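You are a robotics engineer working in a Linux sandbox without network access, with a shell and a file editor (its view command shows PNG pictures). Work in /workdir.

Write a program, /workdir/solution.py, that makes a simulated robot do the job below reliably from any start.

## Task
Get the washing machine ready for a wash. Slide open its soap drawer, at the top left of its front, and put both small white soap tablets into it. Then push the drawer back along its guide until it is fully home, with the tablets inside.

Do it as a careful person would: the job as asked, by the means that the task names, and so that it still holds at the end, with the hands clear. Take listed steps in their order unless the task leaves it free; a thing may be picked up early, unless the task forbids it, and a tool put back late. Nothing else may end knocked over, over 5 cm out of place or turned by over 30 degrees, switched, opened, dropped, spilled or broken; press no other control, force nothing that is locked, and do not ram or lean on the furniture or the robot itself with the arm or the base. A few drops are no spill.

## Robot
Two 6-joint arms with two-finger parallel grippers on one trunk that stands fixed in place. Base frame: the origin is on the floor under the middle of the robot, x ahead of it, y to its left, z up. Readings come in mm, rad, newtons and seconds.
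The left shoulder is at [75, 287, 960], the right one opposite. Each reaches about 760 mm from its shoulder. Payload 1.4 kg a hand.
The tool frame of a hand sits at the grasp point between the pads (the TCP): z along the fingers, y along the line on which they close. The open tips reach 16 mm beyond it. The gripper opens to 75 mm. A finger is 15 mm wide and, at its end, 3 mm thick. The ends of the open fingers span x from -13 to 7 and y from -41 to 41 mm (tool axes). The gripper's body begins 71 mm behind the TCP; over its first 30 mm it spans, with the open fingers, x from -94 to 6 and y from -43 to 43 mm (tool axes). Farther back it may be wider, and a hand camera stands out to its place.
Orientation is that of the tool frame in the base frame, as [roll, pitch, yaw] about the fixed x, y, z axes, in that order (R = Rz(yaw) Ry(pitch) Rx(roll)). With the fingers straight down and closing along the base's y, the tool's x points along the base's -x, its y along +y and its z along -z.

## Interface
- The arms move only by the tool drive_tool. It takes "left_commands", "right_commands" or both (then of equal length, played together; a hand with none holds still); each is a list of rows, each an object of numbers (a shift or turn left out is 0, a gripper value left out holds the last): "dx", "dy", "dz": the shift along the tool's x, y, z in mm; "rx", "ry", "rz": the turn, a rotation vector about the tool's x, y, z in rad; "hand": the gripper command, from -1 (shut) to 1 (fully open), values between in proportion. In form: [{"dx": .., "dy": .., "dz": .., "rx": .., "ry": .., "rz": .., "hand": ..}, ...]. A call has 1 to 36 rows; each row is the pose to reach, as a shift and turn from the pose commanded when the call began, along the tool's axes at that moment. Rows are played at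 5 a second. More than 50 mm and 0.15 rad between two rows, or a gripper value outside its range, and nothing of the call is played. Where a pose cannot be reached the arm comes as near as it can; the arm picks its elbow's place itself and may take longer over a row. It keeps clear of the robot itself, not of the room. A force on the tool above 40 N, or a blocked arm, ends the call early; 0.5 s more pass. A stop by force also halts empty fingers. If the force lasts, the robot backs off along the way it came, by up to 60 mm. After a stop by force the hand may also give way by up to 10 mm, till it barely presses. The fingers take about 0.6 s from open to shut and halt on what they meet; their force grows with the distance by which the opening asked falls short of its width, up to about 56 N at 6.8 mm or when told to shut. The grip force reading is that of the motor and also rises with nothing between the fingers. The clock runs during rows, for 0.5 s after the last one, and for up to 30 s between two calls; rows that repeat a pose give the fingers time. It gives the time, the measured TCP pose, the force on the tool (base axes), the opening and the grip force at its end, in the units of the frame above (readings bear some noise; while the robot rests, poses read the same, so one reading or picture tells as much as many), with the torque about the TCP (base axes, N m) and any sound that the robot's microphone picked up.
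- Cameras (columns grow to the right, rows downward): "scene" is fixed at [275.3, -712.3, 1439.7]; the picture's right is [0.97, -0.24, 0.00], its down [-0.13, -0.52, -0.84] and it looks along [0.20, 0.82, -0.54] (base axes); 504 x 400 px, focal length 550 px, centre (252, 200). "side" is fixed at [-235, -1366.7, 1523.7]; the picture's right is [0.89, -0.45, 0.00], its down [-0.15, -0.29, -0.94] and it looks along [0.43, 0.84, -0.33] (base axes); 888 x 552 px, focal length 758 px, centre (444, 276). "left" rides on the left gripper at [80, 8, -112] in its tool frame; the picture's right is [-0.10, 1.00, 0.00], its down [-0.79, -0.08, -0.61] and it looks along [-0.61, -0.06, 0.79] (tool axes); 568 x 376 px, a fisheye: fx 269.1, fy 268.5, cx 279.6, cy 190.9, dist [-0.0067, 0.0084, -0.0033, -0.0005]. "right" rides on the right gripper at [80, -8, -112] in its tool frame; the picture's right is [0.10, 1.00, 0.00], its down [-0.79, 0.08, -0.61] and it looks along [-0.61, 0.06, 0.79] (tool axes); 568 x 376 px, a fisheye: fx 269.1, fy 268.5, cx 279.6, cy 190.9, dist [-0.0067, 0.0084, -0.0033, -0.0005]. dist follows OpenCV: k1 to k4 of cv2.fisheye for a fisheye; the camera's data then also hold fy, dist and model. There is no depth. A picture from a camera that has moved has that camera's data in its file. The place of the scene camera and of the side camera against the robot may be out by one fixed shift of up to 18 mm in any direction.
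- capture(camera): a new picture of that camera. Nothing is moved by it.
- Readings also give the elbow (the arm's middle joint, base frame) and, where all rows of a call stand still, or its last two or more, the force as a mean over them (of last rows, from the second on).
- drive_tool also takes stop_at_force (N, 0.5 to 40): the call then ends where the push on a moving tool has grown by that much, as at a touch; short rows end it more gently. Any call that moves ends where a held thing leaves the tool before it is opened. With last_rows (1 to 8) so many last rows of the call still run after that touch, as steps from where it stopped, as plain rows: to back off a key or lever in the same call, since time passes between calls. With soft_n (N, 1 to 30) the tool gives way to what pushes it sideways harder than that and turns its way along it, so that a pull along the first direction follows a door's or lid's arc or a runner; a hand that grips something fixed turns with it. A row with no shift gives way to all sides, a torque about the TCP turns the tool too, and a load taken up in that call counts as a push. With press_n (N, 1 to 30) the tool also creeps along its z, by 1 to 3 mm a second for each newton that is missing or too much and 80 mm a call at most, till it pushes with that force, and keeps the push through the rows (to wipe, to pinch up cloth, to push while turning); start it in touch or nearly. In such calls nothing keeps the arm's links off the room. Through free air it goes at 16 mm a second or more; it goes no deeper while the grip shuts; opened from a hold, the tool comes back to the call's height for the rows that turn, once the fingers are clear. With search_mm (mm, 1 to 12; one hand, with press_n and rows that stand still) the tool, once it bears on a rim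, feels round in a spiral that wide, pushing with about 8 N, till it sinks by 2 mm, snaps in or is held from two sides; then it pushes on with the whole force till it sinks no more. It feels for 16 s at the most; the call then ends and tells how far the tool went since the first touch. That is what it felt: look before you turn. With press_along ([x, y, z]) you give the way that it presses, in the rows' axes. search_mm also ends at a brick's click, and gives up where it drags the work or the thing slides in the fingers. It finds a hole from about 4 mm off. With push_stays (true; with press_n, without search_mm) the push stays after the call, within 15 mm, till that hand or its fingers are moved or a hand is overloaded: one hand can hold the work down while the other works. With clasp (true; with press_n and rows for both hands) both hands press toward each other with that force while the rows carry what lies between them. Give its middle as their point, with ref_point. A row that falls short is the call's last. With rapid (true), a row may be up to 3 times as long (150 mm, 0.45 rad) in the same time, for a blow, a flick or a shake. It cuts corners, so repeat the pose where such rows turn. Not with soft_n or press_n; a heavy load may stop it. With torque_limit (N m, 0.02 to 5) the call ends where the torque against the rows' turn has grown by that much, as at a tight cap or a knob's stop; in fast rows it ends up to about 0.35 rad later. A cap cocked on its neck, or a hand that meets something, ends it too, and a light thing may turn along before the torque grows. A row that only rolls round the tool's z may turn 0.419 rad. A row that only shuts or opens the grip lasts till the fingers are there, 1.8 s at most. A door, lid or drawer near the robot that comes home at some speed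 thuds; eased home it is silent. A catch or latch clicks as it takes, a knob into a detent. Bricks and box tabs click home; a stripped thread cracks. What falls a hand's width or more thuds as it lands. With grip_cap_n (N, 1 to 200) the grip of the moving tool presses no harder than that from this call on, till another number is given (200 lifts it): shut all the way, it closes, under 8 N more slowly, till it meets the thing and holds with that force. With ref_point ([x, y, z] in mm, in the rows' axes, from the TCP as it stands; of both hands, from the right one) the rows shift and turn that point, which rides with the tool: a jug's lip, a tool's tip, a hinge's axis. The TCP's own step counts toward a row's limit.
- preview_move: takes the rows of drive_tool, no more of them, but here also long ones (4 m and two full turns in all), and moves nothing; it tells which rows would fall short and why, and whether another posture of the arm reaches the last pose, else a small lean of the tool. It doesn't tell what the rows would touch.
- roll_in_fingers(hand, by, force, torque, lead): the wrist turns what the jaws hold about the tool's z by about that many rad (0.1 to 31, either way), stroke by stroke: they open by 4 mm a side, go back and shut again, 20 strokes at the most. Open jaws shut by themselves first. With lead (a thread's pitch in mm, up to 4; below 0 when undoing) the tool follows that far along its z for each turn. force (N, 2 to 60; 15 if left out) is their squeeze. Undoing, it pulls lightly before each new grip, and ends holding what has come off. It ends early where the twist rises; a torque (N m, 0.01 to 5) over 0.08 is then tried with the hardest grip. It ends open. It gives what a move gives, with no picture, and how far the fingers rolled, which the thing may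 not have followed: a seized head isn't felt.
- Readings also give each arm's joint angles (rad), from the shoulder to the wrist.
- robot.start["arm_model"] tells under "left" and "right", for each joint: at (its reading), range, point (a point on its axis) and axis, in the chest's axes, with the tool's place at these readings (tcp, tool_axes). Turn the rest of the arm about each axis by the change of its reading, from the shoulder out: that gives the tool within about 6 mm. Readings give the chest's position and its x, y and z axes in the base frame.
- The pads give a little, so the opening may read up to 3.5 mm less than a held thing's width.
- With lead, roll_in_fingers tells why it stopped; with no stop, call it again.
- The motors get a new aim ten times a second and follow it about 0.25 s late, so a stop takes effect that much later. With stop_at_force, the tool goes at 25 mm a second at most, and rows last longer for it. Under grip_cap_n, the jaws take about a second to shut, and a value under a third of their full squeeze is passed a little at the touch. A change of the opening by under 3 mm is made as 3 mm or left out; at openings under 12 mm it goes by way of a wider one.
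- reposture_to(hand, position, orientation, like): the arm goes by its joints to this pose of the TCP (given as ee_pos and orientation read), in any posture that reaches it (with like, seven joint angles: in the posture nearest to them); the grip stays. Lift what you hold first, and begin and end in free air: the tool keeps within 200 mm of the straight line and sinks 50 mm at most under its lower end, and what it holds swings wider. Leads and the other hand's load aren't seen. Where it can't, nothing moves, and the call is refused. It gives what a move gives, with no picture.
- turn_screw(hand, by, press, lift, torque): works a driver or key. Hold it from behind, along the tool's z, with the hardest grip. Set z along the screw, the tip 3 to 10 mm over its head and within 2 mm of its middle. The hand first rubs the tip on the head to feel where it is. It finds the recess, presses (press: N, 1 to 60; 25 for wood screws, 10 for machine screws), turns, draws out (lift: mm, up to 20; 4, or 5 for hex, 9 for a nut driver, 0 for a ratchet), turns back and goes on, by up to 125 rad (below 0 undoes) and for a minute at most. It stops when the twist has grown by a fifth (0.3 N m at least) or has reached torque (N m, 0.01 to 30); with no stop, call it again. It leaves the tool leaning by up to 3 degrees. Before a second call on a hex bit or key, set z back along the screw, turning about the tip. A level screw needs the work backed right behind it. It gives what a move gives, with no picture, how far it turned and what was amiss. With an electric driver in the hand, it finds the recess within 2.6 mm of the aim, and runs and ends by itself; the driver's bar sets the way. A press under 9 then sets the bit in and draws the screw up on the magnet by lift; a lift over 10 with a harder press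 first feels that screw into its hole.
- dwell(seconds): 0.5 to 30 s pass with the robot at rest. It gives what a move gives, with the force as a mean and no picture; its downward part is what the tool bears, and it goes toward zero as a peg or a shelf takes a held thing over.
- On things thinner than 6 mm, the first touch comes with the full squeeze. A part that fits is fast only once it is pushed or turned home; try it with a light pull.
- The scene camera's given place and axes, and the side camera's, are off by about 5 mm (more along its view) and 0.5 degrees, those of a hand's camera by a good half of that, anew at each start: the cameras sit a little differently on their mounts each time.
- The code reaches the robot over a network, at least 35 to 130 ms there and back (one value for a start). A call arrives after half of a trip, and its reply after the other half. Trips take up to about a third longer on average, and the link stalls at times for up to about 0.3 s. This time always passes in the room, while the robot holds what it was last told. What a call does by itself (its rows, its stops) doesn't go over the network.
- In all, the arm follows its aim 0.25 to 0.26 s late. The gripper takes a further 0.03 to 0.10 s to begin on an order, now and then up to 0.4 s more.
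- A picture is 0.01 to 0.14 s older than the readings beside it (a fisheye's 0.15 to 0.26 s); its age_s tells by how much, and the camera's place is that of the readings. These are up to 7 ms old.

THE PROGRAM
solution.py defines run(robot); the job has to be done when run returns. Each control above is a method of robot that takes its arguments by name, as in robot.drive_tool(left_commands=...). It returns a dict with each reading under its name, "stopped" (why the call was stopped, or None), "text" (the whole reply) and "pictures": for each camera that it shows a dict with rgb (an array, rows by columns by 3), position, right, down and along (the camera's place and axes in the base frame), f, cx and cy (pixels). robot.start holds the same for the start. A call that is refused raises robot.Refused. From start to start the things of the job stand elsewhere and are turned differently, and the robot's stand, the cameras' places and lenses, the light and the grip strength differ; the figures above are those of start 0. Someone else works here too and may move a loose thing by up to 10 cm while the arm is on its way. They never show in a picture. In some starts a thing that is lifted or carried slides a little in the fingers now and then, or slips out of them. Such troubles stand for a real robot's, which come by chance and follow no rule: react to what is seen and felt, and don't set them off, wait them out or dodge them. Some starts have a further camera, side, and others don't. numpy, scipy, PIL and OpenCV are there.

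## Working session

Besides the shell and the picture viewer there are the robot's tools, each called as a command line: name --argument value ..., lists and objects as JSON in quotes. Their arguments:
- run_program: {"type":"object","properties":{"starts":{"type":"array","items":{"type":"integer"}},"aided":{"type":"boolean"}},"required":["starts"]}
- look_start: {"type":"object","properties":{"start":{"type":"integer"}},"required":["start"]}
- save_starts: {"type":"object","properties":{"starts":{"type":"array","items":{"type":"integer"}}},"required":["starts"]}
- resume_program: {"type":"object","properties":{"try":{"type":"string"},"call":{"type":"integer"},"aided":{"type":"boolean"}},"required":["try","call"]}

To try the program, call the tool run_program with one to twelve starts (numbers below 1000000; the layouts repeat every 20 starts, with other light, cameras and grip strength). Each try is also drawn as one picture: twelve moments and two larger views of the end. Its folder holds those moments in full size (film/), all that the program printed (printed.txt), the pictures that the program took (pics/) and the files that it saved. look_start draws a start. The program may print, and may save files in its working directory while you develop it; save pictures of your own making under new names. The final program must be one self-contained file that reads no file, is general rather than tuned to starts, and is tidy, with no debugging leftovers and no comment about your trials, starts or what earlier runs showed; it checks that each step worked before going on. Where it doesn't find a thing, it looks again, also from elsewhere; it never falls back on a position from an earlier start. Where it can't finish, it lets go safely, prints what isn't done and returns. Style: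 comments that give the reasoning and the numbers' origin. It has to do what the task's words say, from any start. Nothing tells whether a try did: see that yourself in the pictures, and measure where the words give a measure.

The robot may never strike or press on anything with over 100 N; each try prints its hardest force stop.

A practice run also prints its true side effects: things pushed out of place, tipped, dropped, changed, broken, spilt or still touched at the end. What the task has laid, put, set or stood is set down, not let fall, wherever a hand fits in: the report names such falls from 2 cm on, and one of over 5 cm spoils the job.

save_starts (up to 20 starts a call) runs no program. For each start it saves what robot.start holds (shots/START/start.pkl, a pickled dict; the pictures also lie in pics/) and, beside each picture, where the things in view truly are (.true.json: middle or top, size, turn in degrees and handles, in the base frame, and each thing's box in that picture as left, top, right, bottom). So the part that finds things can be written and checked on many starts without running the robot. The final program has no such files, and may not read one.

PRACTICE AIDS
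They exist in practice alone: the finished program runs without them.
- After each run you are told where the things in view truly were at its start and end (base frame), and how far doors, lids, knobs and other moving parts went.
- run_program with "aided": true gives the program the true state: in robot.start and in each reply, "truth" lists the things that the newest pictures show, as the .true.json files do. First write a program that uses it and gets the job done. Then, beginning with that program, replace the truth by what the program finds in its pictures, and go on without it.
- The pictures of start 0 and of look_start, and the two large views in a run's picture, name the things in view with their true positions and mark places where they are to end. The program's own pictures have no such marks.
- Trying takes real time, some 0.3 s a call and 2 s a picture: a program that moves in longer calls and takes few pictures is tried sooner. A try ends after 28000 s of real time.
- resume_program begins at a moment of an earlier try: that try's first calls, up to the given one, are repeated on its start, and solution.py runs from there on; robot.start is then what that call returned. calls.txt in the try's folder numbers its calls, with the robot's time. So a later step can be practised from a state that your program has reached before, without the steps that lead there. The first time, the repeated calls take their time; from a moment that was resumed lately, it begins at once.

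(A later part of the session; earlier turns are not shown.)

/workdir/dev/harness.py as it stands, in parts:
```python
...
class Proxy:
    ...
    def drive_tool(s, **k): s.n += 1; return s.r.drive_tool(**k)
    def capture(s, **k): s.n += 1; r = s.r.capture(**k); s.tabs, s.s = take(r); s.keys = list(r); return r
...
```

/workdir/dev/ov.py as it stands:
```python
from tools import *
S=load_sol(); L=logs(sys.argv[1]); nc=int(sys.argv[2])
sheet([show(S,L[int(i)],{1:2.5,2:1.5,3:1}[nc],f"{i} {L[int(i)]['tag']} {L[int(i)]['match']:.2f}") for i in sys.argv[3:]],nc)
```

run_program --starts '[112,100,105,110,103,109]' --aided true

```text
start 112: the program ran to its end; ended at 187 s after 102 calls; force stops 0; side effects: none; picture: runs/010_start112/film.png
truly, at the start (base frame, mm): washing machine soap drawer middle [631.0, -156.0, 770.0], slid to 0.0 (shut 0.0, open 200.0); dishwasher tablet middle [629.0, -130.0, 857.0], turned 151.0 degrees; dishwasher tablet middle [582.0, -180.0, 857.0], turned -40.0 degrees; washing machine start button middle [261.0, -409.0, 760.0], slid to -0.0 (shut 0.0, open 2.0); washing machine power button middle [335.0, -335.0, 760.0], slid to -0.0 (shut 0.0, open 2.0); bread board middle [240.0, 424.0, 1165.0], turned -45.0 degrees; washing machine program dial middle [439.0, -219.0, 776.0], turned to -0.0 degrees (shut 0.0, open 315.0); face cloth middle [617.0, -403.0, 853.0], its own corners [[395.0, -401.0, 853.0], [607.0, -616.0, 853.0], [828.0, -407.0, 853.0], [615.0, -192.0, 853.0]], 100% lying open; powder crock middle [608.0, -707.0, 900.0], turned -135.0 degrees
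truly, at the end (base frame, mm): washing machine soap drawer middle [631.0, -156.0, 770.0], slid to 0.0 (shut 0.0, open 200.0); dishwasher tablet middle [684.0, -148.0, 748.0], turned -133.0 degrees; dishwasher tablet middle [657.0, -119.0, 748.0], turned 46.0 degrees; washing machine program dial middle [439.0, -219.0, 776.0], turned to -0.0 degrees (shut 0.0, open 315.0); washing machine power button middle [335.0, -335.0, 760.0], slid to -0.0 (shut 0.0, open 2.0); washing machine start button middle [261.0, -409.0, 760.0], slid to -0.0 (shut 0.0, open 2.0); face cloth middle [617.0, -403.0, 853.0], its own corners [[395.0, -401.0, 853.0], [607.0, -616.0, 853.0], [828.0, -407.0, 853.0], [615.0, -192.0, 853.0]], 100% lying open
truly, parts that move: washing machine soap drawer slides from 0 (shut) to 200 (open) mm: 0 at the start, 0 to 197.6 on the way, 0 at the end; washing machine start button slides from 0 (shut) to 2 (open) mm: -0 at the start, -0 to -0 on the way, -0 at the end; washing machine power button slides from 0 (shut) to 2 (open) mm: -0 at the start, -0 to -0 on the way, -0 at the end; washing machine program dial turns from 0 (shut) to 315 (open) degrees: -0 at the start, -0 to -0 on the way, -0 at the end; washing machine door turns from 0 (shut) to 130 (open) degrees: 0 at the start, 0 to 0 on the way, 0 at the end
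Done: both tablets are in the drawer, and it is home.
calls 102 looks 15 real 532s low matches []

start 100: the program ran to its end; ended at 178 s after 100 calls; force stops 0; side effects: none; picture: runs/010_start100/film.png
truly, at the start (base frame, mm): washing machine soap drawer middle [667.0, -121.0, 770.0], slid to 0.0 (shut 0.0, open 200.0); dishwasher tablet middle [638.0, -90.0, 857.0], turned -112.0 degrees; dishwasher tablet middle [559.0, -177.0, 857.0], turned -159.0 degrees; washing machine power button middle [370.0, -299.0, 760.0], slid to -0.0 (shut 0.0, open 2.0); washing machine program dial middle [474.0, -184.0, 776.0], turned to -0.0 degrees (shut 0.0, open 315.0); washing machine start button middle [296.0, -374.0, 760.0], slid to -0.0 (shut 0.0, open 2.0); bread board middle [275.0, 460.0, 1165.0], turned -45.0 degrees; face cloth middle [652.0, -368.0, 853.0], its own corners [[430.0, -365.0, 853.0], [642.0, -581.0, 853.0], [863.0, -372.0, 853.0], [651.0, -156.0, 853.0]], 100% lying open
truly, at the end (base frame, mm): washing machine soap drawer middle [667.0, -121.0, 770.0], slid to 0.0 (shut 0.0, open 200.0); dishwasher tablet middle [706.0, -96.0, 762.0], turned -135.0 degrees; dishwasher tablet middle [701.0, -88.0, 748.0], turned -138.0 degrees; washing machine program dial middle [474.0, -184.0, 776.0], turned to -0.0 degrees (shut 0.0, open 315.0); washing machine power button middle [370.0, -299.0, 760.0], slid to -0.0 (shut 0.0, open 2.0); washing machine start button middle [296.0, -374.0, 760.0], slid to -0.0 (shut 0.0, open 2.0); face cloth middle [652.0, -368.0, 853.0], its own corners [[430.0, -365.0, 853.0], [642.0, -581.0, 853.0], [863.0, -372.0, 853.0], [651.0, -156.0, 853.0]], 100% lying open
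truly, parts that move: washing machine soap drawer slides from 0 (shut) to 200 (open) mm: 0 at the start, 0 to 196.4 on the way, 0 at the end; washing machine power button slides from 0 (shut) to 2 (open) mm: -0 at the start, -0 to -0 on the way, -0 at the end; washing machine program dial turns from 0 (shut) to 315 (open) degrees: -0 at the start, -0 to -0 on the way, -0 at the end; washing machine start button slides from 0 (shut) to 2 (open) mm: -0 at the start, -0 to -0 on the way, -0 at the end; washing machine door turns from 0 (shut) to 130 (open) degrees: 0 at the start, 0 to 0 on the way, 0 at the end
Done: both tablets are in the drawer, and it is home.
calls 100 looks 15 real 488s low matches []

start 105: the program ran to its end; ended at 243 s after 146 calls; force stops 0; side effects: none; picture: runs/010_start105/film.png
truly, at the start (base frame, mm): washing machine soap drawer middle [667.0, -192.0, 770.0], slid to 0.0 (shut 0.0, open 200.0); dishwasher tablet middle [612.0, -167.0, 857.0], turned 73.0 degrees; dishwasher tablet middle [556.0, -249.0, 857.0], turned -110.0 degrees; washing machine program dial middle [474.0, -255.0, 776.0], turned to -0.0 degrees (shut 0.0, open 315.0); washing machine power button middle [370.0, -370.0, 760.0], slid to -0.0 (shut 0.0, open 2.0); washing machine start button middle [296.0, -445.0, 760.0], slid to -0.0 (shut 0.0, open 2.0); bread board middle [276.0, 389.0, 1165.0], turned -45.0 degrees; face cloth middle [652.0, -439.0, 853.0], its own corners [[430.0, -436.0, 853.0], [642.0, -652.0, 853.0], [863.0, -443.0, 853.0], [651.0, -227.0, 853.0]], 100% lying open
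truly, at the end (base frame, mm): washing machine soap drawer middle [667.0, -192.0, 770.0], slid to 0.0 (shut 0.0, open 200.0); dishwasher tablet middle [725.0, -185.0, 748.0], turned 43.0 degrees; dishwasher tablet middle [693.0, -157.0, 748.0], turned -135.0 degrees; washing machine program dial middle [474.0, -255.0, 776.0], turned to -0.0 degrees (shut 0.0, open 315.0); washing machine power button middle [370.0, -370.0, 760.0], slid to -0.0 (shut 0.0, open 2.0); washing machine start button middle [296.0, -445.0, 760.0], slid to -0.0 (shut 0.0, open 2.0); face cloth middle [652.0, -439.0, 853.0], its own corners [[430.0, -436.0, 853.0], [642.0, -652.0, 853.0], [863.0, -443.0, 853.0], [651.0, -227.0, 853.0]], 100% lying open
truly, parts that move: washing machine soap drawer slides from 0 (shut) to 200 (open) mm: 0 at the start, 0 to 198.8 on the way, 0 at the end; washing machine program dial turns from 0 (shut) to 315 (open) degrees: -0 at the start, -0 to -0 on the way, -0 at the end; washing machine power button slides from 0 (shut) to 2 (open) mm: -0 at the start, -0 to -0 on the way, -0 at the end; washing machine start button slides from 0 (shut) to 2 (open) mm: -0 at the start, -0 to -0 on the way, -0 at the end; washing machine door turns from 0 (shut) to 130 (open) degrees: 0 at the start, 0 to 0 on the way, 0 at the end
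Done: both tablets are in the drawer, and it is home.
calls 146 looks 21 real 682s low matches []

start 110: the program ran to its end; ended at 178 s after 98 calls; force stops 0; side effects: none; picture: runs/010_start110/film.png
truly, at the start (base frame, mm): washing machine soap drawer middle [773.0, -157.0, 770.0], slid to 0.0 (shut 0.0, open 200.0); dishwasher tablet middle [723.0, -122.0, 857.0], turned 115.0 degrees; dishwasher tablet middle [677.0, -195.0, 857.0], turned 134.0 degrees; washing machine start button middle [402.0, -409.0, 760.0], slid to -0.0 (shut 0.0, open 2.0); washing machine power button middle [476.0, -335.0, 760.0], slid to -0.0 (shut 0.0, open 2.0); bread board middle [382.0, 424.0, 1165.0], turned -45.0 degrees
truly, at the end (base frame, mm): washing machine soap drawer middle [773.0, -157.0, 770.0], slid to 0.0 (shut 0.0, open 200.0); dishwasher tablet middle [805.0, -133.0, 762.0], turned 135.0 degrees; dishwasher tablet middle [804.0, -123.0, 748.0], turned -135.0 degrees; washing machine program dial middle [580.0, -220.0, 776.0], turned to -0.0 degrees (shut 0.0, open 315.0); washing machine power button middle [476.0, -335.0, 760.0], slid to -0.0 (shut 0.0, open 2.0); face cloth middle [758.0, -403.0, 853.0], its own corners [[536.0, -401.0, 853.0], [748.0, -616.0, 853.0], [969.0, -407.0, 853.0], [757.0, -192.0, 853.0]], 100% lying open; washing machine door middle [581.0, -230.0, 442.0], turned to 0.0 degrees (shut 0.0, open 130.0)
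truly, parts that move: washing machine soap drawer slides from 0 (shut) to 200 (open) mm: 0 at the start, 0 to 199.7 on the way, 0 at the end; washing machine start button slides from 0 (shut) to 2 (open) mm: -0 at the start, -0 to -0 on the way, -0 at the end; washing machine power button slides from 0 (shut) to 2 (open) mm: -0 at the start, -0 to -0 on the way, -0 at the end; washing machine program dial turns from 0 (shut) to 315 (open) degrees: -0 at the start, -0 to -0 on the way, -0 at the end; washing machine door turns from 0 (shut) to 130 (open) degrees: 0 at the start, 0 to 0 on the way, 0 at the end
Done: both tablets are in the drawer, and it is home.
calls 98 looks 19 real 518s low matches []

start 103: the program ran to its end; ended at 225 s after 115 calls; force stops 0; side effects: none; picture: runs/010_start103/film.png
truly, at the start (base frame, mm): washing machine soap drawer middle [737.0, -121.0, 770.0], slid to 0.0 (shut 0.0, open 200.0); dishwasher tablet middle [721.0, -99.0, 857.0], turned -45.0 degrees; dishwasher tablet middle [682.0, -125.0, 857.0], turned 74.0 degrees; washing machine start button middle [367.0, -374.0, 760.0], slid to -0.0 (shut 0.0, open 2.0); washing machine power button middle [441.0, -300.0, 760.0], slid to -0.0 (shut 0.0, open 2.0); bread board middle [346.0, 459.0, 1165.0], turned -45.0 degrees
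truly, at the end (base frame, mm): washing machine soap drawer middle [598.0, 18.0, 770.0], slid to 197.2 (shut 0.0, open 200.0); dishwasher tablet middle [809.0, -91.0, 857.0], turned -60.0 degrees; washing machine soap drawer inside top [645.0, 33.0, 741.0], turned -135.0 degrees; dishwasher tablet middle [631.0, 47.0, 748.0], turned 135.0 degrees; washing machine program dial middle [545.0, -184.0, 776.0], turned to -0.0 degrees (shut 0.0, open 315.0); washing machine power button middle [441.0, -300.0, 760.0], slid to -0.0 (shut 0.0, open 2.0); face cloth middle [723.0, -368.0, 853.0], its own corners [[501.0, -365.0, 853.0], [713.0, -581.0, 853.0], [933.0, -372.0, 853.0], [721.0, -157.0, 853.0]], 100% lying open
truly, parts that move: washing machine soap drawer slides from 0 (shut) to 200 (open) mm: 0 at the start, 0 to 197.3 on the way, 197.2 at the end; washing machine start button slides from 0 (shut) to 2 (open) mm: -0 at the start, -0 to -0 on the way, -0 at the end; washing machine power button slides from 0 (shut) to 2 (open) mm: -0 at the start, -0 to -0 on the way, -0 at the end; washing machine program dial turns from 0 (shut) to 315 (open) degrees: -0 at the start, -0 to -0 on the way, -0 at the end; washing machine door turns from 0 (shut) to 130 (open) degrees: 0 at the start, 0 to 0 on the way, 0 at the end
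Stopped, because only 1 of the tablets got into the drawer. Not done: put both tablets in, push the drawer home.
calls 115 looks 24 real 694s low matches []

start 109: the program ran to its end; ended at 219 s after 142 calls; force stops 0; side effects: none; picture: runs/010_start109/film.png
truly, at the start (base frame, mm): washing machine soap drawer middle [702.0, -156.0, 770.0], slid to 0.0 (shut 0.0, open 200.0); dishwasher tablet middle [675.0, -133.0, 857.0], turned -102.0 degrees; dishwasher tablet middle [564.0, -229.0, 857.0], turned 24.0 degrees; washing machine power button middle [406.0, -335.0, 760.0], slid to -0.0 (shut 0.0, open 2.0); washing machine program dial middle [510.0, -219.0, 776.0], turned to -0.0 degrees (shut 0.0, open 315.0); washing machine start button middle [332.0, -409.0, 760.0], slid to -0.0 (shut 0.0, open 2.0); bread board middle [311.0, 424.0, 1165.0], turned -45.0 degrees
truly, at the end (base frame, mm): washing machine soap drawer middle [702.0, -156.0, 770.0], slid to 0.0 (shut 0.0, open 200.0); dishwasher tablet middle [730.0, -129.0, 762.0], turned -44.0 degrees; dishwasher tablet middle [731.0, -120.0, 748.0], turned 46.0 degrees; washing machine program dial middle [510.0, -219.0, 776.0], turned to -0.0 degrees (shut 0.0, open 315.0); washing machine power button middle [406.0, -335.0, 760.0], slid to -0.0 (shut 0.0, open 2.0); washing machine door middle [510.0, -230.0, 442.0], turned to 0.0 degrees (shut 0.0, open 130.0); face cloth middle [687.0, -403.0, 853.0], its own corners [[466.0, -401.0, 853.0], [678.0, -616.0, 853.0], [898.0, -407.0, 853.0], [686.0, -192.0, 853.0]], 100% lying open
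truly, parts that move: washing machine soap drawer slides from 0 (shut) to 200 (open) mm: 0 at the start, 0 to 197.6 on the way, 0 at the end; washing machine power button slides from 0 (shut) to 2 (open) mm: -0 at the start, -0 to -0 on the way, -0 at the end; washing machine program dial turns from 0 (shut) to 315 (open) degrees: -0 at the start, -0 to -0 on the way, -0 at the end; washing machine start button slides from 0 (shut) to 2 (open) mm: -0 at the start, -0 to -0 on the way, -0 at the end; washing machine door turns from 0 (shut) to 130 (open) degrees: 0 at the start, 0 to 0 on the way, 0 at the end
Stopped, because the drawer is still 2 mm out. Not done: push the drawer home.
calls 142 looks 22 real 625s low matches []
```

```bash
cd /workdir/dev; sed 's/  */ /g' ../runs/010_start103/trace.txt | grep -vE "steer<|slide<" | sed 's/state.*true s/s/; s/lag.*gap/gap/' | cut -c1-210 | sed -n '12,200p'
```

```text
 tablets [([ -0.2, 77.2, 850. , 90. , 53.7]), ([ 46.8, 68.4, 850. , 30. , 52.5])] true [([ 0. , 77.8, 850. , 90. , 0. ]), ([ 46. , 68.6, 850. , 29. , 0. ])]
 plan_grasp [ -3.1 78.8 861.1 164.3 55.1 -18.2] cost 7.3 gap 60
 plan_grasp [ 44.1 72.6 856.9 122.8 48.9 2.6] cost 2.0 gap 60
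 plan_grasp [ 44.1 72.6 856.9 122.8 48.9 2.6] cost 2.0 gap 60
18 35s r pick<load_tablets tip [ 81.7 11.4 948. ] gap 59.8 0.2 slk 32 85 
19 LOOK 5 r pick<load_tablets match 0.90 jump [-0.7 -0.1 2.5] [-0.6 0.2 0.2] s [196.9]
 tablets [([ 47.4, 67.7, 850. , 30. , 47.9])] true [([ 0. , 77.8, 850. , 90. , 0. ]), ([ 46. , 68.6, 850. , 29. , 0. ])]
 plan_grasp [ 44.6 71.9 856.8 122.8 48.4 2.5] cost 1.9 gap 60
20 38s r pick<load_tablets tip [ 60.2 51. 902.2] gap 59.8 0.0 slk 11 83 
21 LOOK 6 r pick<load_tablets match 0.94 jump [-0. -0.6 0.9] [-0. -0. -0.] s [196.9]
 tablets [([ 46.3, 68.2, 850. , 30. , 38.3])] true [([ 0. , 77.8, 850. , 90. , 0. ]), ([ 46. , 68.6, 850. , 29. , 0. ])]
 plan_grasp [ 43.6 72.3 856.9 123.3 48.6 2.6] cost 2.0 gap 60
29 50s r grip<pick tip [ 42.6 73.4 859.6] gap 35.7 14.8 slk 4 86 
30 52s r pick<load_tablets tip [ 53. 63.8 877.5] gap 35.7 14.5 slk 6 83 
 plan_release [-47.1 -95.2 787.5 180.2 48.1 -0.1] 
31 55s r deliver<load_tablets tip [-33.9 50.2 894.9] gap 35.7 14.9 slk 3 121 
32 59s r deliver<load_tablets tip [-45.3 -92.3 861.6] gap 35.7 14.9 slk 2 95 
33 LOOK 7 r deliver<load_tablets match 0.65 jump [ 0.8 5.6 -4.3] [ 2.2 1. -0.9] s [197.0]
 plan_release [-47.5 -88.8 784.2 174.8 47.1 -4.7] 
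39 69s r grip<deliver tip [-49.3 -89.4 792.2] gap 47.6 0.1 slk 2 105 
43 75s r deliver<load_tablets tip [-36.2 -89.1 878.4] gap 47.6 0.0 slk 3 89 
44 80s r look_from<look_inside tip [-44.1 -45.2 911.4] gap 74.5 0.0 slk 32 14 
45 LOOK 8 r look_from<look_inside match 0.63 jump [-4.6 5.1 12.8] [-3.7 1.3 0.8] s [197.1]
 tablets [([-37.5, -88.1, 741. , 90. , 67.9])] true [([ -0.7, 78.5, 850. , 89. , 0. ]), ([-39.6, -89.1, 741. , 90. , 0. ])]
46 85s r look_from<survey tip [107.6 -32.1 952. ] gap 74.5 0.1 slk 26 58 
47 LOOK 9 r look_from<survey match 0.85 jump [ 3.3 4.6 -2.3] [ 1.9 -3. -0.4] s [197.1]
 tablets [([ -0.9, 76.7, 850. , 90. , 51.3])] true [([ -0.7, 78.5, 850. , 89. , 0. ]), ([-39.6, -89.1, 741. , 90. , 0. ])]
 plan_grasp [ -4.2 78.8 859.9 158.2 56.6 -12.1] cost 7.7 gap 60
 plan_grasp [ -4.2 78.8 859.9 158.2 56.6 -12.1] cost 7.7 gap 60
48 91s r pick<load_tablets tip [ 61.9 50. 948.7] gap 59.5 0.1 slk 49 122 
49 LOOK 10 r pick<load_tablets match 0.79 jump [-3.5 2.2 6.1] [ 1. 0.7 -0.5] s [197.1]
 tablets [([ -1.8, 79.2, 850. , 90. , 51.9])] true [([ -0.7, 78.5, 850. , 89. , 0. ]), ([-39.6, -89.1, 741. , 90. , 0. ])]
 plan_grasp [ -5.6 81.2 859.1 159.2 55.8 -9.3] cost 6.9 gap 60
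50 93s r pick<load_tablets tip [ 15.4 70.9 907.1] gap 59.5 0.0 slk 18 116 
51 LOOK 11 r pick<load_tablets match 0.90 jump [-0.3 0.2 0.3] [ 0.1 0. -0.1] s [197.1]
 tablets [([ -1.3, 80.7, 850. , 90. , 31.3])] true [([ -0.7, 78.5, 850. , 89. , 0. ]), ([-39.6, -89.1, 741. , 90. , 0. ])]
 plan_grasp [ -5.4 82.8 859.1 158.5 55.7 -9.3] cost 7.1 gap 60
59 108s r grip<pick tip [ -5. 81.9 859.8] gap 0.0 0.1 slk 4 111 
60 110s r grip<pick tip [ 1.7 100.8 865. ] gap 59.5 0.0 slk 4 111 
61 112s r pick<load_tablets tip [ 8.5 80.3 882. ] gap 59.5 0.0 slk 10 113 
62 115s r look_from<survey tip [111.2 -28.8 950.4] gap 74.5 0.1 slk 25 56 
63 LOOK 12 r look_from<survey match 0.87 jump [ 2.2 -3.5 -4.1] [-0.9 -0.8 0.6] s [197.2]
 tablets [([-61.8, 129.7, 850. , 82.5, 57.7])] true [([-60.1, 129.4, 850. , 86. , 0. ]), ([-39.6, -89.1, 741. , 90. , 0. ])]
 plan_grasp [-59.2 130.5 868.8 162.2 70. -56.8] cost 101.6 gap 60
 plan_grasp [-59.2 130.5 868.8 162.2 70. -56.8] cost 101.6 gap 60
64 122s r pick<load_tablets tip [ 9.9 106.5 956.2] gap 59.5 0.1 slk 45 97 
65 LOOK 13 r pick<load_tablets match 0.80 jump [-3.4 -0.4 6.8] [ 1.9 1.2 -0.2] s [197.2]
 tablets [([-61.1, 128.3, 850. , 90. , 49.2])] true [([-60.1, 129.4, 850. , 86. , 0. ]), ([-39.6, -89.1, 741. , 90. , 0. ])]
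 plan_grasp [-58.3 130.5 868.8 160.6 70. -56.8] cost 93.3 gap 60
66 124s r pick<load_tablets tip [-36.4 125.8 920.9] gap 59.5 0.0 slk 9 98 
67 LOOK 14 r pick<load_tablets match 0.75 jump [0.1 1.5 2.9] [ 0.3 0.1 -0. ] s [197.2]
 tablets [([-58.9, 127.4, 850. , 90. , 47.9])] true [([-60.1, 129.4, 850. , 86. , 0. ]), ([-39.6, -89.1, 741. , 90. , 0. ])]
 plan_grasp [-56.1 129.6 868.8 160.8 70. -56.8] cost 84.9 gap 60
74 139s r grip<pick tip [-42.9 122.6 871.3] gap 0.0 13.7 slk 1 98 
75 141s r grip<pick tip [-44.5 130. 887.6] gap 60.2 0.1 slk 1 98 
76 143s r pick<load_tablets tip [-42. 127. 887.8] gap 60.2 0.1 slk 3 98 
77 147s r look_from<survey tip [111.2 -27. 951.7] gap 74.9 0.0 slk 25 57 
78 LOOK 15 r look_from<survey match 0.88 jump [-3. -7. -3.8] [-2.1 -1.1 0.1] s [197.2]
 tablets [([-65.7, 132.1, 850. , 82.5, 55.1])] true [([-65.1, 131.5, 850. , 79. , 0. ]), ([-39.6, -89.1, 741. , 90. , 0. ])]
 plan_grasp [-63. 133. 868.8 162.1 70. -56.8] cost 107.7 gap 60
 plan_grasp [-63. 133. 868.8 162.1 70. -56.8] cost 107.7 gap 60
79 154s r pick<load_tablets tip [ 5.5 108.6 957.1] gap 59.8 0.1 slk 43 97 
80 LOOK 16 r pick<load_tablets match 0.83 jump [-1.3 -0.1 5.7] [ 1.6 1. -0.1] s [197.2]
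 tablets [([-65.9, 132. , 850. , 82.5, 51.2])] true [([-65.1, 131.5, 850. , 79. , 0. ]), ([-39.6, -89.1, 741. , 90. , 0. ])]
 plan_grasp [-63.2 133.1 868.8 160.3 70. -56.8] cost 108.6 gap 60
81 156s r pick<load_tablets tip [-41.5 128. 925.4] gap 59.8 0.1 slk 4 99 
82 LOOK 17 r pick<load_tablets match 0.71 jump [-0.2 -1.4 1.4] [-0.6 0.1 0. ] s [197.2]
 tablets [([-64.4, 126.5, 850. , 82.5, 43.3])] true [([-65.1, 131.5, 850. , 79. , 0. ]), ([-39.6, -89.1, 741. , 90. , 0. ])]
 plan_grasp [-61.7 127.5 868.8 160.4 70. -56.8] cost 94.4 gap 60
89 171s r grip<pick tip [-48.4 120.3 873. ] gap 0.0 0.1 slk 1 100 
90 173s r grip<pick tip [-48.9 127.6 887.1] gap 59.5 0.1 slk 1 100 
91 175s r pick<load_tablets tip [-48.4 125.8 888.7] gap 59.8 0.1 slk 3 100 
92 179s r look_from<survey tip [111.3 -26.4 951.8] gap 74.5 0.1 slk 24 56 
93 LOOK 18 r look_from<survey match 0.86 jump [-1.6 -5.2 -4.9] [-1. -1.1 0. ] s [197.2]
 tablets [([-68.7, 134.2, 850. , 75. , 58.3])] true [([-67.9, 134.4, 850. , 75. , 0. ]), ([-39.6, -89.1, 741. , 90. , 0. ])]
 plan_grasp [-66.2 134. 868.8 161.1 70. -56.8] cost 117.6 gap 60
 plan_grasp [-66.2 134. 868.8 161.1 70. -56.8] cost 117.6 gap 60
94 185s r pick<load_tablets tip [ 1.6 108.6 956. ] gap 59.8 0.1 slk 41 98 
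95 LOOK 19 r pick<load_tablets match 0.78 jump [-0.6 0. 5.1] [1.6 0.8 0. ] s [197.2]
 tablets [([-67.8, 134.7, 850. , 75. , 59.2])] true [([-67.9, 134.4, 850. , 75. , 0. ]), ([-39.6, -89.1, 741. , 90. , 0. ])]
 plan_grasp [-65.3 134.7 868.8 159.6 70. -56.8] cost 118.4 gap 60
96 187s r pick<load_tablets tip [-45.9 128.2 925. ] gap 59.8 0.0 slk 2 100 
97 LOOK 20 r pick<load_tablets match 0.70 jump [ 1. -2.8 -3.7] [-0.5 0.4 0.2] s [197.2]
 tablets [([-67.6, 126.7, 850. , 75. , 46.8])] true [([-67.9, 134.4, 850. , 75. , 0. ]), ([-39.6, -89.1, 741. , 90. , 0. ])]
 plan_grasp [-65. 126.7 868.8 159.5 70. -56.8] cost 109.3 gap 60
104 201s r grip<pick tip [-47.4 115.3 868.5] gap 0.0 2.1 slk 1 100 
105 204s r grip<pick tip [-47.1 125.1 881. ] gap 59.5 0.0 slk 1 100 
106 206s r pick<load_tablets tip [-50.6 124.1 885.4] gap 59.5 0.1 slk 3 101 
107 210s r look_from<survey tip [111.2 -27.3 950. ] gap 74.5 0.1 slk 24 56 
108 LOOK 21 r look_from<survey match 0.87 jump [ 1. -0.4 -1.3] [-1.1 -1.2 -0.3] s [197.2]
 tablets [([-69. , 134.7, 850. , 75. , 58. ])] true [([-67.9, 134.4, 850. , 75. , 0. ]), ([-39.6, -89.1, 741. , 90. , 0. ])]
109 213s r look_from<survey tip [ 62.5 -12.4 953.1] gap 74.5 0.0 slk 13 69 
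110 LOOK 22 r look_from<survey match 0.79 jump [ 1. -2.5 0.7] [-0.1 0.2 -0.5] s [197.2]
 tablets [([-68.3, 133.9, 850. , 75. , 57.7])] true [([-67.9, 134.4, 850. , 75. , 0. ]), ([-39.6, -89.1, 741. , 90. , 0. ])]
111 216s r look_from<survey tip [195.5 19.6 955.1] gap 74.5 0.0 slk 42 50 
112 LOOK 23 r look_from<survey match 0.82 jump [-1. 3.5 0.1] [-0.1 -0.1 0.4] s [197.2]
 tablets [([-69. , 135.3, 850. , 75. , 29.6])] true [([-67.9, 134.4, 850. , 75. , 0. ]), ([-39.6, -89.1, 741. , 90. , 0. ])]
 tablets [([-69. , 134.7, 850. , 75. , 58. ])] true [([-67.9, 134.4, 850. , 75. , 0. ]), ([-39.6, -89.1, 741. , 90. , 0. ])]
 tablets [([-68.3, 133.9, 850. , 75. , 57.7])] true [([-67.9, 134.4, 850. , 75. , 0. ]), ([-39.6, -89.1, 741. , 90. , 0. ])]
 tablets [([-69. , 135.3, 850. , 75. , 29.6])] true [([-67.9, 134.4, 850. , 75. , 0. ]), ([-39.6, -89.1, 741. , 90. , 0. ])]
113 221s l release_handle<let_go tip [ 1.8 -187.5 753.2] gap 27.6 51.1 slk 235 5 
114 223s l grip<release_handle tip [ 4.8 -188.6 744.8] gap 50.4 0.1 slk 235 5 
115 225s l release_handle<let_go tip [ 0.4 -226.8 748.3] gap 50.4 0.1 slk 267 -3 
```

```bash
cd /workdir/dev; sed 's/  */ /g' ../runs/010_start109/trace.txt | grep -E "shut_drawer|LOOK.* l " | sed 's/gap.*slk/slk/' | cut -c1-200; grep -h "LOOK.* l " ../runs/010_start*/trace.txt | sed 's/  */ /g; s/jump.*state//' | awk '{print $3,$5,$7,$(NF-3),$NF}' | paste - - - - 
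```

```text
4 LOOK 1 l open_drawer<_run_code match 0.69 jump [ 0.8 1.1 -3.6] [ 0. -0.4 -0.3] state [ 633.4 -84.1 3.7 -135.5 -1.6 -4.2 1.1 -0.8 0.5 -0.1 -0.4] true s [0.0]
6 LOOK 2 l look_at_handle<take_handle match 0.57 jump [-2. 0.6 4.7] [ 1.2 0.7 -0. ] state [ 632.8 -86. 3.5 -136.1 -0.6 0.5 1.4 0.4 0.6 0. -0.3] true s [0.0]
8 LOOK 3 l take_handle<open_drawer match 0.57 jump [-1.2 0.9 -0.4] [ 0.6 -0.1 -0.4] state [ 632.8 -87.2 3.6 -136.4 0.1 0.8 3.2 1. 0.2 -0.3 0. ] true s [0.0]
86 151s l slide<shut_drawer tip [ -3.1 6.9 754.8] lag [0.7 1.1 7.9] F [-4.7 5.6 1.3] slk 66 40 
87 153s l slide<shut_drawer tip [ -3.1 9.7 754.8] lag [1.2 0.6 7.9] F [-4.3 4.3 0.7] slk 65 40 
88 154s l slide<shut_drawer tip [ -3.1 10.9 754.8] lag [0.6 1.1 7.9] F [-8.1 7. 2.2] slk 63 40 
89 155s l slide<shut_drawer tip [ -3.1 10.9 754.8] lag [-0.1 1.9 7.9] F [-8.7 6.5 3.1] slk 62 40 
90 156s l slide<shut_drawer tip [ -3.4 11.7 754.8] lag [0. 2.2 7.9] F [-12.5 9. 5.5] slk 61 40 
91 157s l slide<shut_drawer tip [ -3.4 12.3 754.8] lag [-0.3 2.5 7.9] F [-12.8 8.4 5.3] slk 60 40 
92 158s l slide<shut_drawer tip [ -3.4 14. 754.2] lag [0.3 2. 7.3] F [-17.9 13.2 8.3] slk 59 40 ['heard: click']
93 159s l slide<shut_drawer tip [ -3.5 14.1 754.5] lag [-0.3 2.8 7.6] F [-14. 10.5 6.1] slk 58 40 
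94 160s l slide<shut_drawer tip [ -3.5 14.3 754.4] lag [-0.9 3.3 7.5] F [-20.3 14.4 8.1] slk 57 40 
95 161s l release_handle<shut_drawer tip [ -3.5 14.2 754.5] lag [1.2 1.2 7.6] F [-12.4 8.9 4.6] slk 60 40 
97 166s l release_handle<shut_drawer tip [ -3.5 -26.1 745.5] lag [ -2.6 0.1 -11.4] F [ 5.2 -4.4 -5.7] slk 98 39 
98 167s l look_at_handle<shut_drawer tip [ -6.9 -54.1 764.4] lag [-2.2 -0.6 -9.4] F [ 3.2 -2.4 -3.7] slk 129 38 
99 LOOK 15 l look_at_handle<shut_drawer match 0.63 jump [ 3.1 -0.4 -0.2] [ 0.7 -0.2 -0.1] state [ 632. -89.5 3.6 -137. -4.5 0.9 4.4 1.7 -0.5 -0.2 3.3] true s [0.0]
101 LOOK 16 l look_at_handle<take_handle match 0.66 jump [0.1 0.4 1. ] [ 0.4 0. -0.1] state [ 632. -89.6 3.5 -137. -4.6 1.9 4.6 2.1 -0.5 -0.3 3.3] true s [0.0]
104 LOOK 17 l take_handle<shut_drawer match 0.60 jump [-2.3 -0.4 -0.8] [-0.1 0.7 0. ] state [ 631. -90.1 3.6 -137.2 -3.2 0.9 4.1 2. -0. -0.2 3.1] true s [0.0]
109 179s l slide<shut_drawer tip [ 1.9 10.3 754.9] lag [ 3.7 -1.6 9.1] F [ 3.6 -2.6 -0.3] slk 67 38 
110 181s l slide<shut_drawer tip [ 2.1 10.3 754.9] lag [ 2.2 -0.2 9.1] F [0.3 0.4 0. ] slk 65 38 
111 182s l slide<shut_drawer tip [ 2.1 10.5 754.6] lag [1. 1. 8.8] F [-8. 5. 2.2] slk 63 38 
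112 183s l slide<shut_drawer tip [ 2. 10.6 754.5] lag [0.4 1.8 8.7] F [-11.1 7. 5.2] slk 62 38 
113 184s l slide<shut_drawer tip [ 2. 10.7 754.2] lag [-0.2 2.4 8.4] F [-16.4 11.1 7.8] slk 61 38 
114 185s l slide<shut_drawer tip [ 2. 10.8 754.1] lag [-0.8 3.1 8.3] F [-19.9 13.4 10. ] slk 60 38 
115 186s l slide<shut_drawer tip [ 2. 11. 754.] lag [-1.4 3.8 8.2] F [-25. 16.4 12.4] slk 60 38 
116 187s l release_handle<shut_drawer tip [ 1.8 10.8 754.2] lag [1.2 1.3 8.4] F [-14.6 10.4 7.2] slk 63 38 
118 191s l release_handle<shut_drawer tip [ 1.1 -27.8 745. ] lag [ -2. -1.1 -11.7] F [ 2.9 -3.3 -3.8] slk 100 37 
119 192s l look_at_handle<shut_drawer tip [ -3.8 -56.1 766.8] lag [-2. -1.6 -8.9] F [-1.7 1.1 0.7] slk 130 36 
120 LOOK 18 l look_at_handle<shut_drawer match 0.63 jump [ 0.9 -0.5 -0.3] [ 0.6 -0.7 -0.3] state [ 630.8 -91. 3.6 -137.4 -4.6 0.7 4.3 2.7 -0.9 -0.5 3.6] true s [0.0]
122 LOOK 19 l look_at_handle<take_handle match 0.64 jump [0.4 1.7 2.5] [ 0.4 -0.2 0.2] state [ 631. -91.1 3.5 -137.4 -4.8 3.6 5.4 3.1 -1.1 -0.3 3. ] true s [0.0]
125 LOOK 20 l take_handle<shut_drawer match 0.58 jump [-1.7 -0.9 -0.3] [ 0.2 0.5 -0.2] state [ 630.3 -91.5 3.5 -137.5 -4. 3. 4.3 3.3 -0.8 -0.4 2.4] true s [0.0]
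130 205s l slide<shut_drawer tip [ 5.9 11.4 756.2] lag [ 4.3 -2.2 9.2] F [ 2.3 -1.6 0. ] slk 67 37 
131 206s l slide<shut_drawer tip [ 6. 11.4 756. ] lag [ 2.8 -0.8 9. ] F [-3.8 2.5 2. ] slk 65 37 
132 207s l slide<shut_drawer tip [ 5.9 11.6 755.9] lag [1.7 0.7 8.9] F [-8.1 4.5 3.9] slk 63 37 
133 208s l slide<shut_drawer tip [ 5.9 11.6 755.7] lag [1. 1.3 8.7] F [-11.3 8.4 5.7] slk 62 37 
134 209s l slide<shut_drawer tip [ 6. 11.7 755.7] lag [0.3 1.9 8.7] F [-15.4 11.2 7. ] slk 61 37 
135 210s l slide<shut_drawer tip [ 6. 11.8 755.5] lag [-0.3 2.6 8.5] F [-20.1 13.6 9.4] slk 60 37 
136 211s l slide<shut_drawer tip [ 5.9 11.9 755.5] lag [-0.8 3.3 8.5] F [-19.3 14.1 9.6] slk 59 37 
137 212s l slide<shut_drawer tip [ 5.9 12.1 755.4] lag [-1.4 3.9 8.3] F [-24.3 17.3 11.7] slk 58 37 
138 213s l release_handle<shut_drawer tip [ 5.9 11.8 755.9] lag [1.1 1.3 8.8] F [-9.4 7.2 4.8] slk 62 37 
140 218s l release_handle<shut_drawer tip [ 4.3 -27.5 746. ] lag [ -2.9 -0.7 -11.5] F [ 3.7 -3. -3.9] slk 98 36 
141 219s l look_at_handle<shut_drawer tip [ -1.7 -56.8 767.5] lag [-3. -0.2 -9.1] F [ 2.1 -2.6 -3.5] slk 128 34 
142 LOOK 21 l look_at_handle<shut_drawer match 0.67 jump [1.2 0.8 1.2] [ 0.3 -0.6 -0.2] state [ 630. -92.2 3.5 -137.7 -5.5 4.6 5.3 3.6 -1.6 -0.5 2.3] true s [0.0]
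1 open_drawer<_run_code 0.67 0.5] [0.0]	2 look_at_handle<take_handle 0.57 0.1] [0.0]	3 take_handle<open_drawer 0.58 0.2] [0.0]	14 look_at_handle<shut_drawer 0.62 ] [0.0]
1 open_drawer<_run_code 0.66 0.1] [0.0]	2 look_at_handle<take_handle 0.61 ] [0.0]	3 take_handle<open_drawer 0.48 0.5] [0.0]	1 open_drawer<_run_code 0.60 0.8] [0.0]
2 look_at_handle<take_handle 0.63 0.4] [0.0]	3 take_handle<open_drawer 0.54 0.1] [0.0]	14 look_at_handle<shut_drawer 0.65 ] [0.0]	15 look_at_handle<take_handle 0.64 2.7] [0.0]
16 take_handle<shut_drawer 0.59 2.8] [0.0]	17 look_at_handle<shut_drawer 0.60 2.5] [0.0]	18 look_at_handle<take_handle 0.63 2.2] [0.0]	19 take_handle<shut_drawer 0.63 2.1] [0.0]
20 look_at_handle<shut_drawer 0.66 1.7] [0.0]	1 open_drawer<_run_code 0.69 -0.4] [0.0]	2 look_at_handle<take_handle 0.57 -0.3] [0.0]	3 take_handle<open_drawer 0.57 ] [0.0]
15 look_at_handle<shut_drawer 0.63 3.3] [0.0]	16 look_at_handle<take_handle 0.66 3.3] [0.0]	17 take_handle<shut_drawer 0.60 3.1] [0.0]	18 look_at_handle<shut_drawer 0.63 3.6] [0.0]
19 look_at_handle<take_handle 0.64 ] [0.0]	20 take_handle<shut_drawer 0.58 2.4] [0.0]	21 look_at_handle<shut_drawer 0.67 2.3] [0.0]	1 open_drawer<_run_code 0.69 -0.1] [0.0]
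2 look_at_handle<take_handle 0.63 -0.1] [0.0]	3 take_handle<open_drawer 0.53 0.4] [0.0]	18 look_at_handle<shut_drawer 0.58 -0.1] [0.0]	1 open_drawer<_run_code 0.62 0.5] [0.0]
2 look_at_handle<take_handle 0.58 0.5] [0.0]	3 take_handle<open_drawer 0.57 0.6] [0.0]	14 look_at_handle<shut_drawer 0.61 -0.6] [0.0]	
```

```bash
cd /workdir/dev; sed 's/  */ /g' ../runs/010_start103/trace.txt | grep -E "^(2[2-9]|5[2-9]|6[01]) " | cut -c1-150; ls ../runs/010_start103 ../runs/010_start103/film; sed -n '55,62p' ../runs/010_start103/calls.txt | cut -c1-260; python3 ov.py 10_103 3 9 10 11 12 13 14
```

```text
22 40s r steer<glide tip [ 45.6 62.3 890.6] lag [-0. 2.1 4.9] F [-8.8 -0.8 -1. ] gap 59.8 0.1 slk 5 82 
23 42s r steer<glide tip [ 47.9 69. 877.2] lag [-1.5 0.6 3.3] F [-7.4 -2.5 -0.3] gap 59.8 0.0 slk 3 82 
24 43s r steer<glide tip [ 43.1 71.9 866.1] lag [-1.4 1.2 0.5] F [-7.6 -3.1 -0.8] gap 59.8 0.1 slk 3 84 
25 44s r steer<touch_down tip [ 42.1 72.4 866.3] lag [-0.2 2.2 5.8] F [-8.1 -2.4 0.1] gap 59.8 0.0 slk 2 84 
26 44s r steer<touch_down tip [ 42.5 74.4 860.5] lag [2.1 1.4 5. ] F [5.2 3.8 3.3] gap 59.8 0.0 slk 3 85 
27 46s r steer<touch_down tip [ 43.8 73.7 859.2] lag [3. 0.4 8.7] F [-7.4 -2.5 -1.1] gap 59.8 0.0 slk 5 87 
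28 46s r steer<touch_down tip [ 43.2 72.8 859.6] lag [ 3.8 0.3 14.1] F [-6.5 -2.2 1. ] gap 59.8 0.1 slk 4 86 
29 50s r grip<pick tip [ 42.6 73.4 859.6] lag [ 4.7 0.3 14. ] F [-3.8 -0.9 1.3] gap 35.7 14.8 slk 4 86 
52 96s r steer<glide tip [ 5.8 78.9 890.9] lag [-0.6 1.3 6. ] F [-9.6 -1.1 0.1] gap 59.5 0.1 slk 8 111 
53 97s r steer<glide tip [ -1.9 81.1 881.8] lag [-0.5 1.6 6.7] F [-9.1 -1.4 -0.1] gap 59.5 0.0 slk 4 110 
54 98s r steer<glide tip [ -4.3 82.5 873.1] lag [-1.5 1.1 8.7] F [-3.7 -1.5 1.3] gap 59.5 0.1 slk 2 109 
55 99s r steer<touch_down tip [ -7.1 83.8 868.2] lag [0.4 1.6 8.8] F [-9. -1.5 0.2] gap 59.5 0.1 slk 2 109 
56 100s r steer<touch_down tip [ -7.5 84.1 865. ] lag [ 3. 2.3 10.5] F [-3.4 -1.4 1.1] gap 59.5 0.1 slk 3 111 
57 101s r steer<touch_down tip [ -6.7 84.4 864.6] lag [ 5.3 2.2 15.1] F [-14. -3.5 0.5] gap 59.5 0.0 slk 4 111 
58 102s r steer<touch_down tip [ -6.8 83.5 864.7] lag [ 7. 2.9 20.2] F [-7.4 -2.5 1. ] gap 59.5 0.0 slk 4 111 
59 108s r grip<pick tip [ -5. 81.9 859.8] lag [ 4.6 2.7 15.4] F [6.3 2.1 2.4] gap 0.0 0.1 slk 4 111 
60 110s r grip<pick tip [ 1.7 100.8 865. ] lag [ 13.5 -15.1 20.5] F [-0.6 -2.1 1.7] gap 59.5 0.0 slk 4 111 
61 112s r pick<load_tablets tip [ 8.5 80.3 882. ] lag [-0.6 -3.3 -8.9] F [8.1 1.3 0.3] gap 59.5 0.0 slk 10 113 
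../runs/010_start103:
calls.txt
film
film.png
log.pkl
pics
printed.txt
solution.py
trace.txt

../runs/010_start103/film:
00_0s.png
01_24s.png
02_37s.png
03_55s.png
04_72s.png
05_91s.png
06_101s.png
07_122s.png
08_147s.png
09_175s.png
10_194s.png
11_225s.png
55 99.4 s drive_tool
56 100.3 s drive_tool
57 101.4 s drive_tool
58 102.3 s drive_tool
59 107.7 s drive_tool
60 110.0 s drive_tool
61 112.2 s drive_tool
62 114.6 s drive_tool
```

View /workdir/pics/v.png

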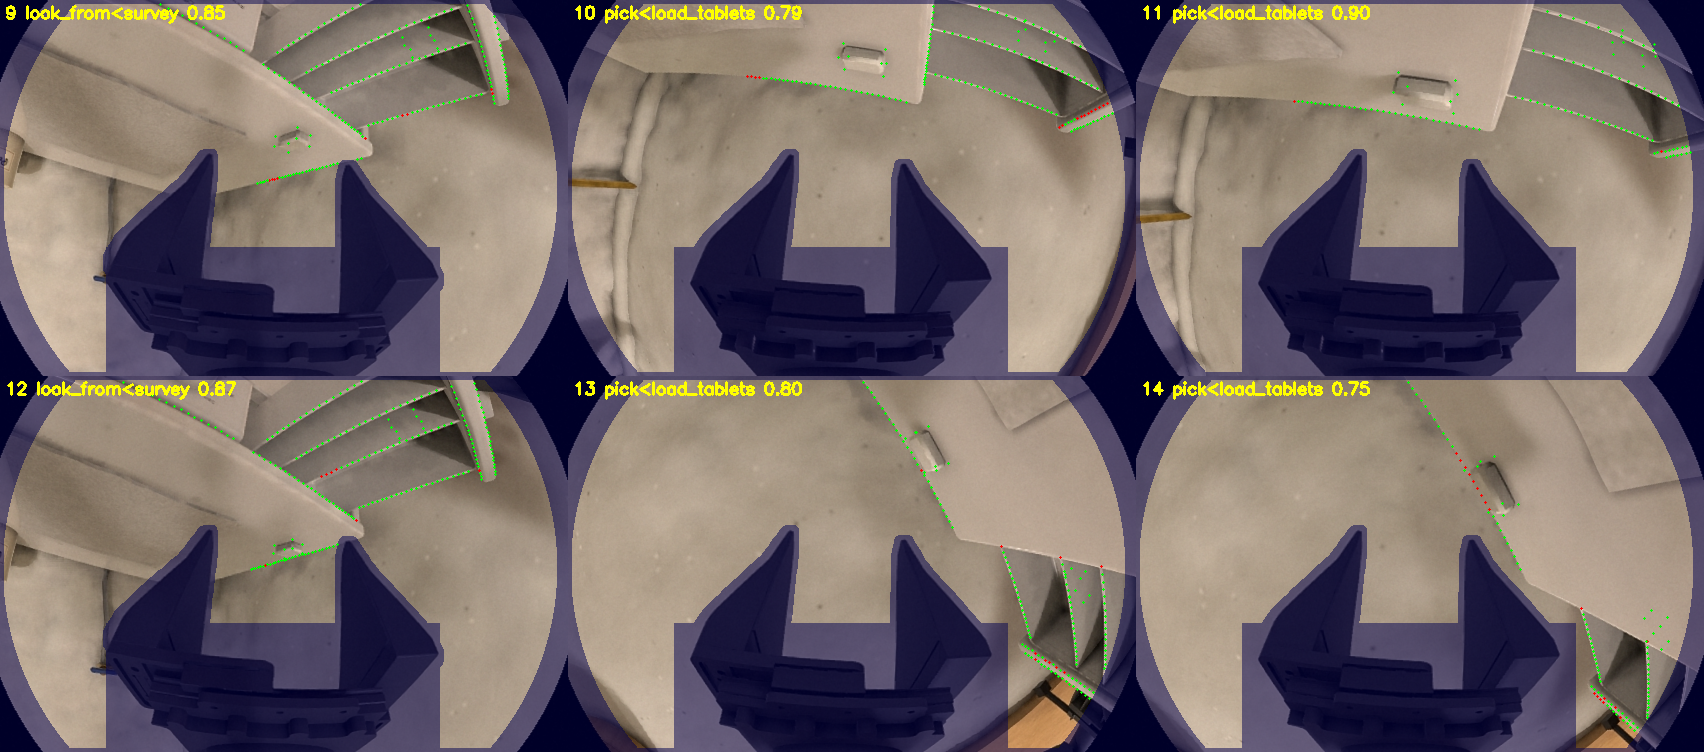

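```bash
cd /workdir/dev; cat > ../solution.py <<'E'
import numpy as np
def run(robot):
    def show(tag, r):
        c = robot.capture(camera='right')
        print(tag, r['right_ee_pos'], r['right_finger_gap'], r['right_grip_force'], [(t['centre'], t['yaw'], t['tilt']) for t in c['truth'] if 'tablet' in t['name']])
    show('start', robot.start)
    r = robot.drive_tool(right_commands=[{'hand': -1}] + [{}] * 6, grip_cap_n=18)
    show('shut', r); print(r['text'][:300])
    r = robot.drive_tool(right_commands=[{'hand': 0.6}] + [{}] * 6)
    show('open', r)
E
```

```text
(no output)
```

resume_program --try "010_start103" --call 58 --aided true

```text
start 103: the program ran to its end; ended at 110 s after 5 calls; force stops 0; side effects: washer drawer is still touched; picture: runs/011_start103/film.png
truly, at the start (base frame, mm): washing machine soap drawer middle [737.0, -121.0, 770.0], slid to 0.0 (shut 0.0, open 200.0); dishwasher tablet middle [721.0, -99.0, 857.0], turned -45.0 degrees; dishwasher tablet middle [682.0, -125.0, 857.0], turned 74.0 degrees; washing machine start button middle [367.0, -374.0, 760.0], slid to -0.0 (shut 0.0, open 2.0); washing machine power button middle [441.0, -300.0, 760.0], slid to -0.0 (shut 0.0, open 2.0); bread board middle [346.0, 459.0, 1165.0], turned -45.0 degrees
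truly, at the end (base frame, mm): washing machine soap drawer middle [598.0, 18.0, 770.0], slid to 197.2 (shut 0.0, open 200.0); dishwasher tablet middle [800.0, -93.0, 857.0], turned -49.0 degrees; washing machine soap drawer inside top [645.0, 33.0, 741.0], turned -135.0 degrees; dishwasher tablet middle [631.0, 47.0, 748.0], turned 135.0 degrees; washing machine program dial middle [545.0, -184.0, 776.0], turned to -0.0 degrees (shut 0.0, open 315.0); face cloth middle [723.0, -368.0, 853.0], its own corners [[501.0, -365.0, 853.0], [713.0, -581.0, 853.0], [933.0, -372.0, 853.0], [721.0, -157.0, 853.0]], 100% lying open; washing machine power button middle [441.0, -300.0, 760.0], slid to -0.0 (shut 0.0, open 2.0); washing machine door middle [545.0, -195.0, 442.0], turned to 0.0 degrees (shut 0.0, open 130.0)
truly, parts that move: washing machine soap drawer slides from 0 (shut) to 200 (open) mm: 0 at the start, 0 to 197.2 on the way, 197.2 at the end; washing machine start button slides from 0 (shut) to 2 (open) mm: -0 at the start, -0 to -0 on the way, -0 at the end; washing machine power button slides from 0 (shut) to 2 (open) mm: -0 at the start, -0 to -0 on the way, -0 at the end; washing machine program dial turns from 0 (shut) to 315 (open) degrees: -0 at the start, -0 to -0 on the way, -0 at the end; washing machine door turns from 0 (shut) to 130 (open) degrees: 0 at the start, 0 to 0 on the way, 0 at the end
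start [722.4, -105.0, 865.4] 59.5 0.1 [([800.0, -93.0, 857.0], -49.0, 0), ([631.0, 47.0, 748.0], 135.0, 0)]
shut [720.0, -105.0, 860.8] 0.0 0.1 [([800.0, -93.0, 857.0], -49.0, 0), ([631.0, 47.0, 748.0], 135.0, 0)]
t: 107.8
left_ee_pos: [516.3, 96.6, 774.6]
left_orientation: [1.785, -0.014, 0.667]
left_ft_force: [-0.1, 0.9, 0.3]
left_mean force: [0.43, 0.43, 0.16]
left_moment: [-0.64, -0.31, 0.03]
left_finger_gap: 27.6
left_grip_force: 50.9
left_joint angles: [0.312, 1.098, 0.0, 2.243, -1.513, 0.997, -1.726]
l
open [728.8, -123.3, 865.6] 59.5 0.0 [([800.0, -93.0, 857.0], -49.0, 0), ([631.0, 47.0, 748.0], 135.0, 0)]
```

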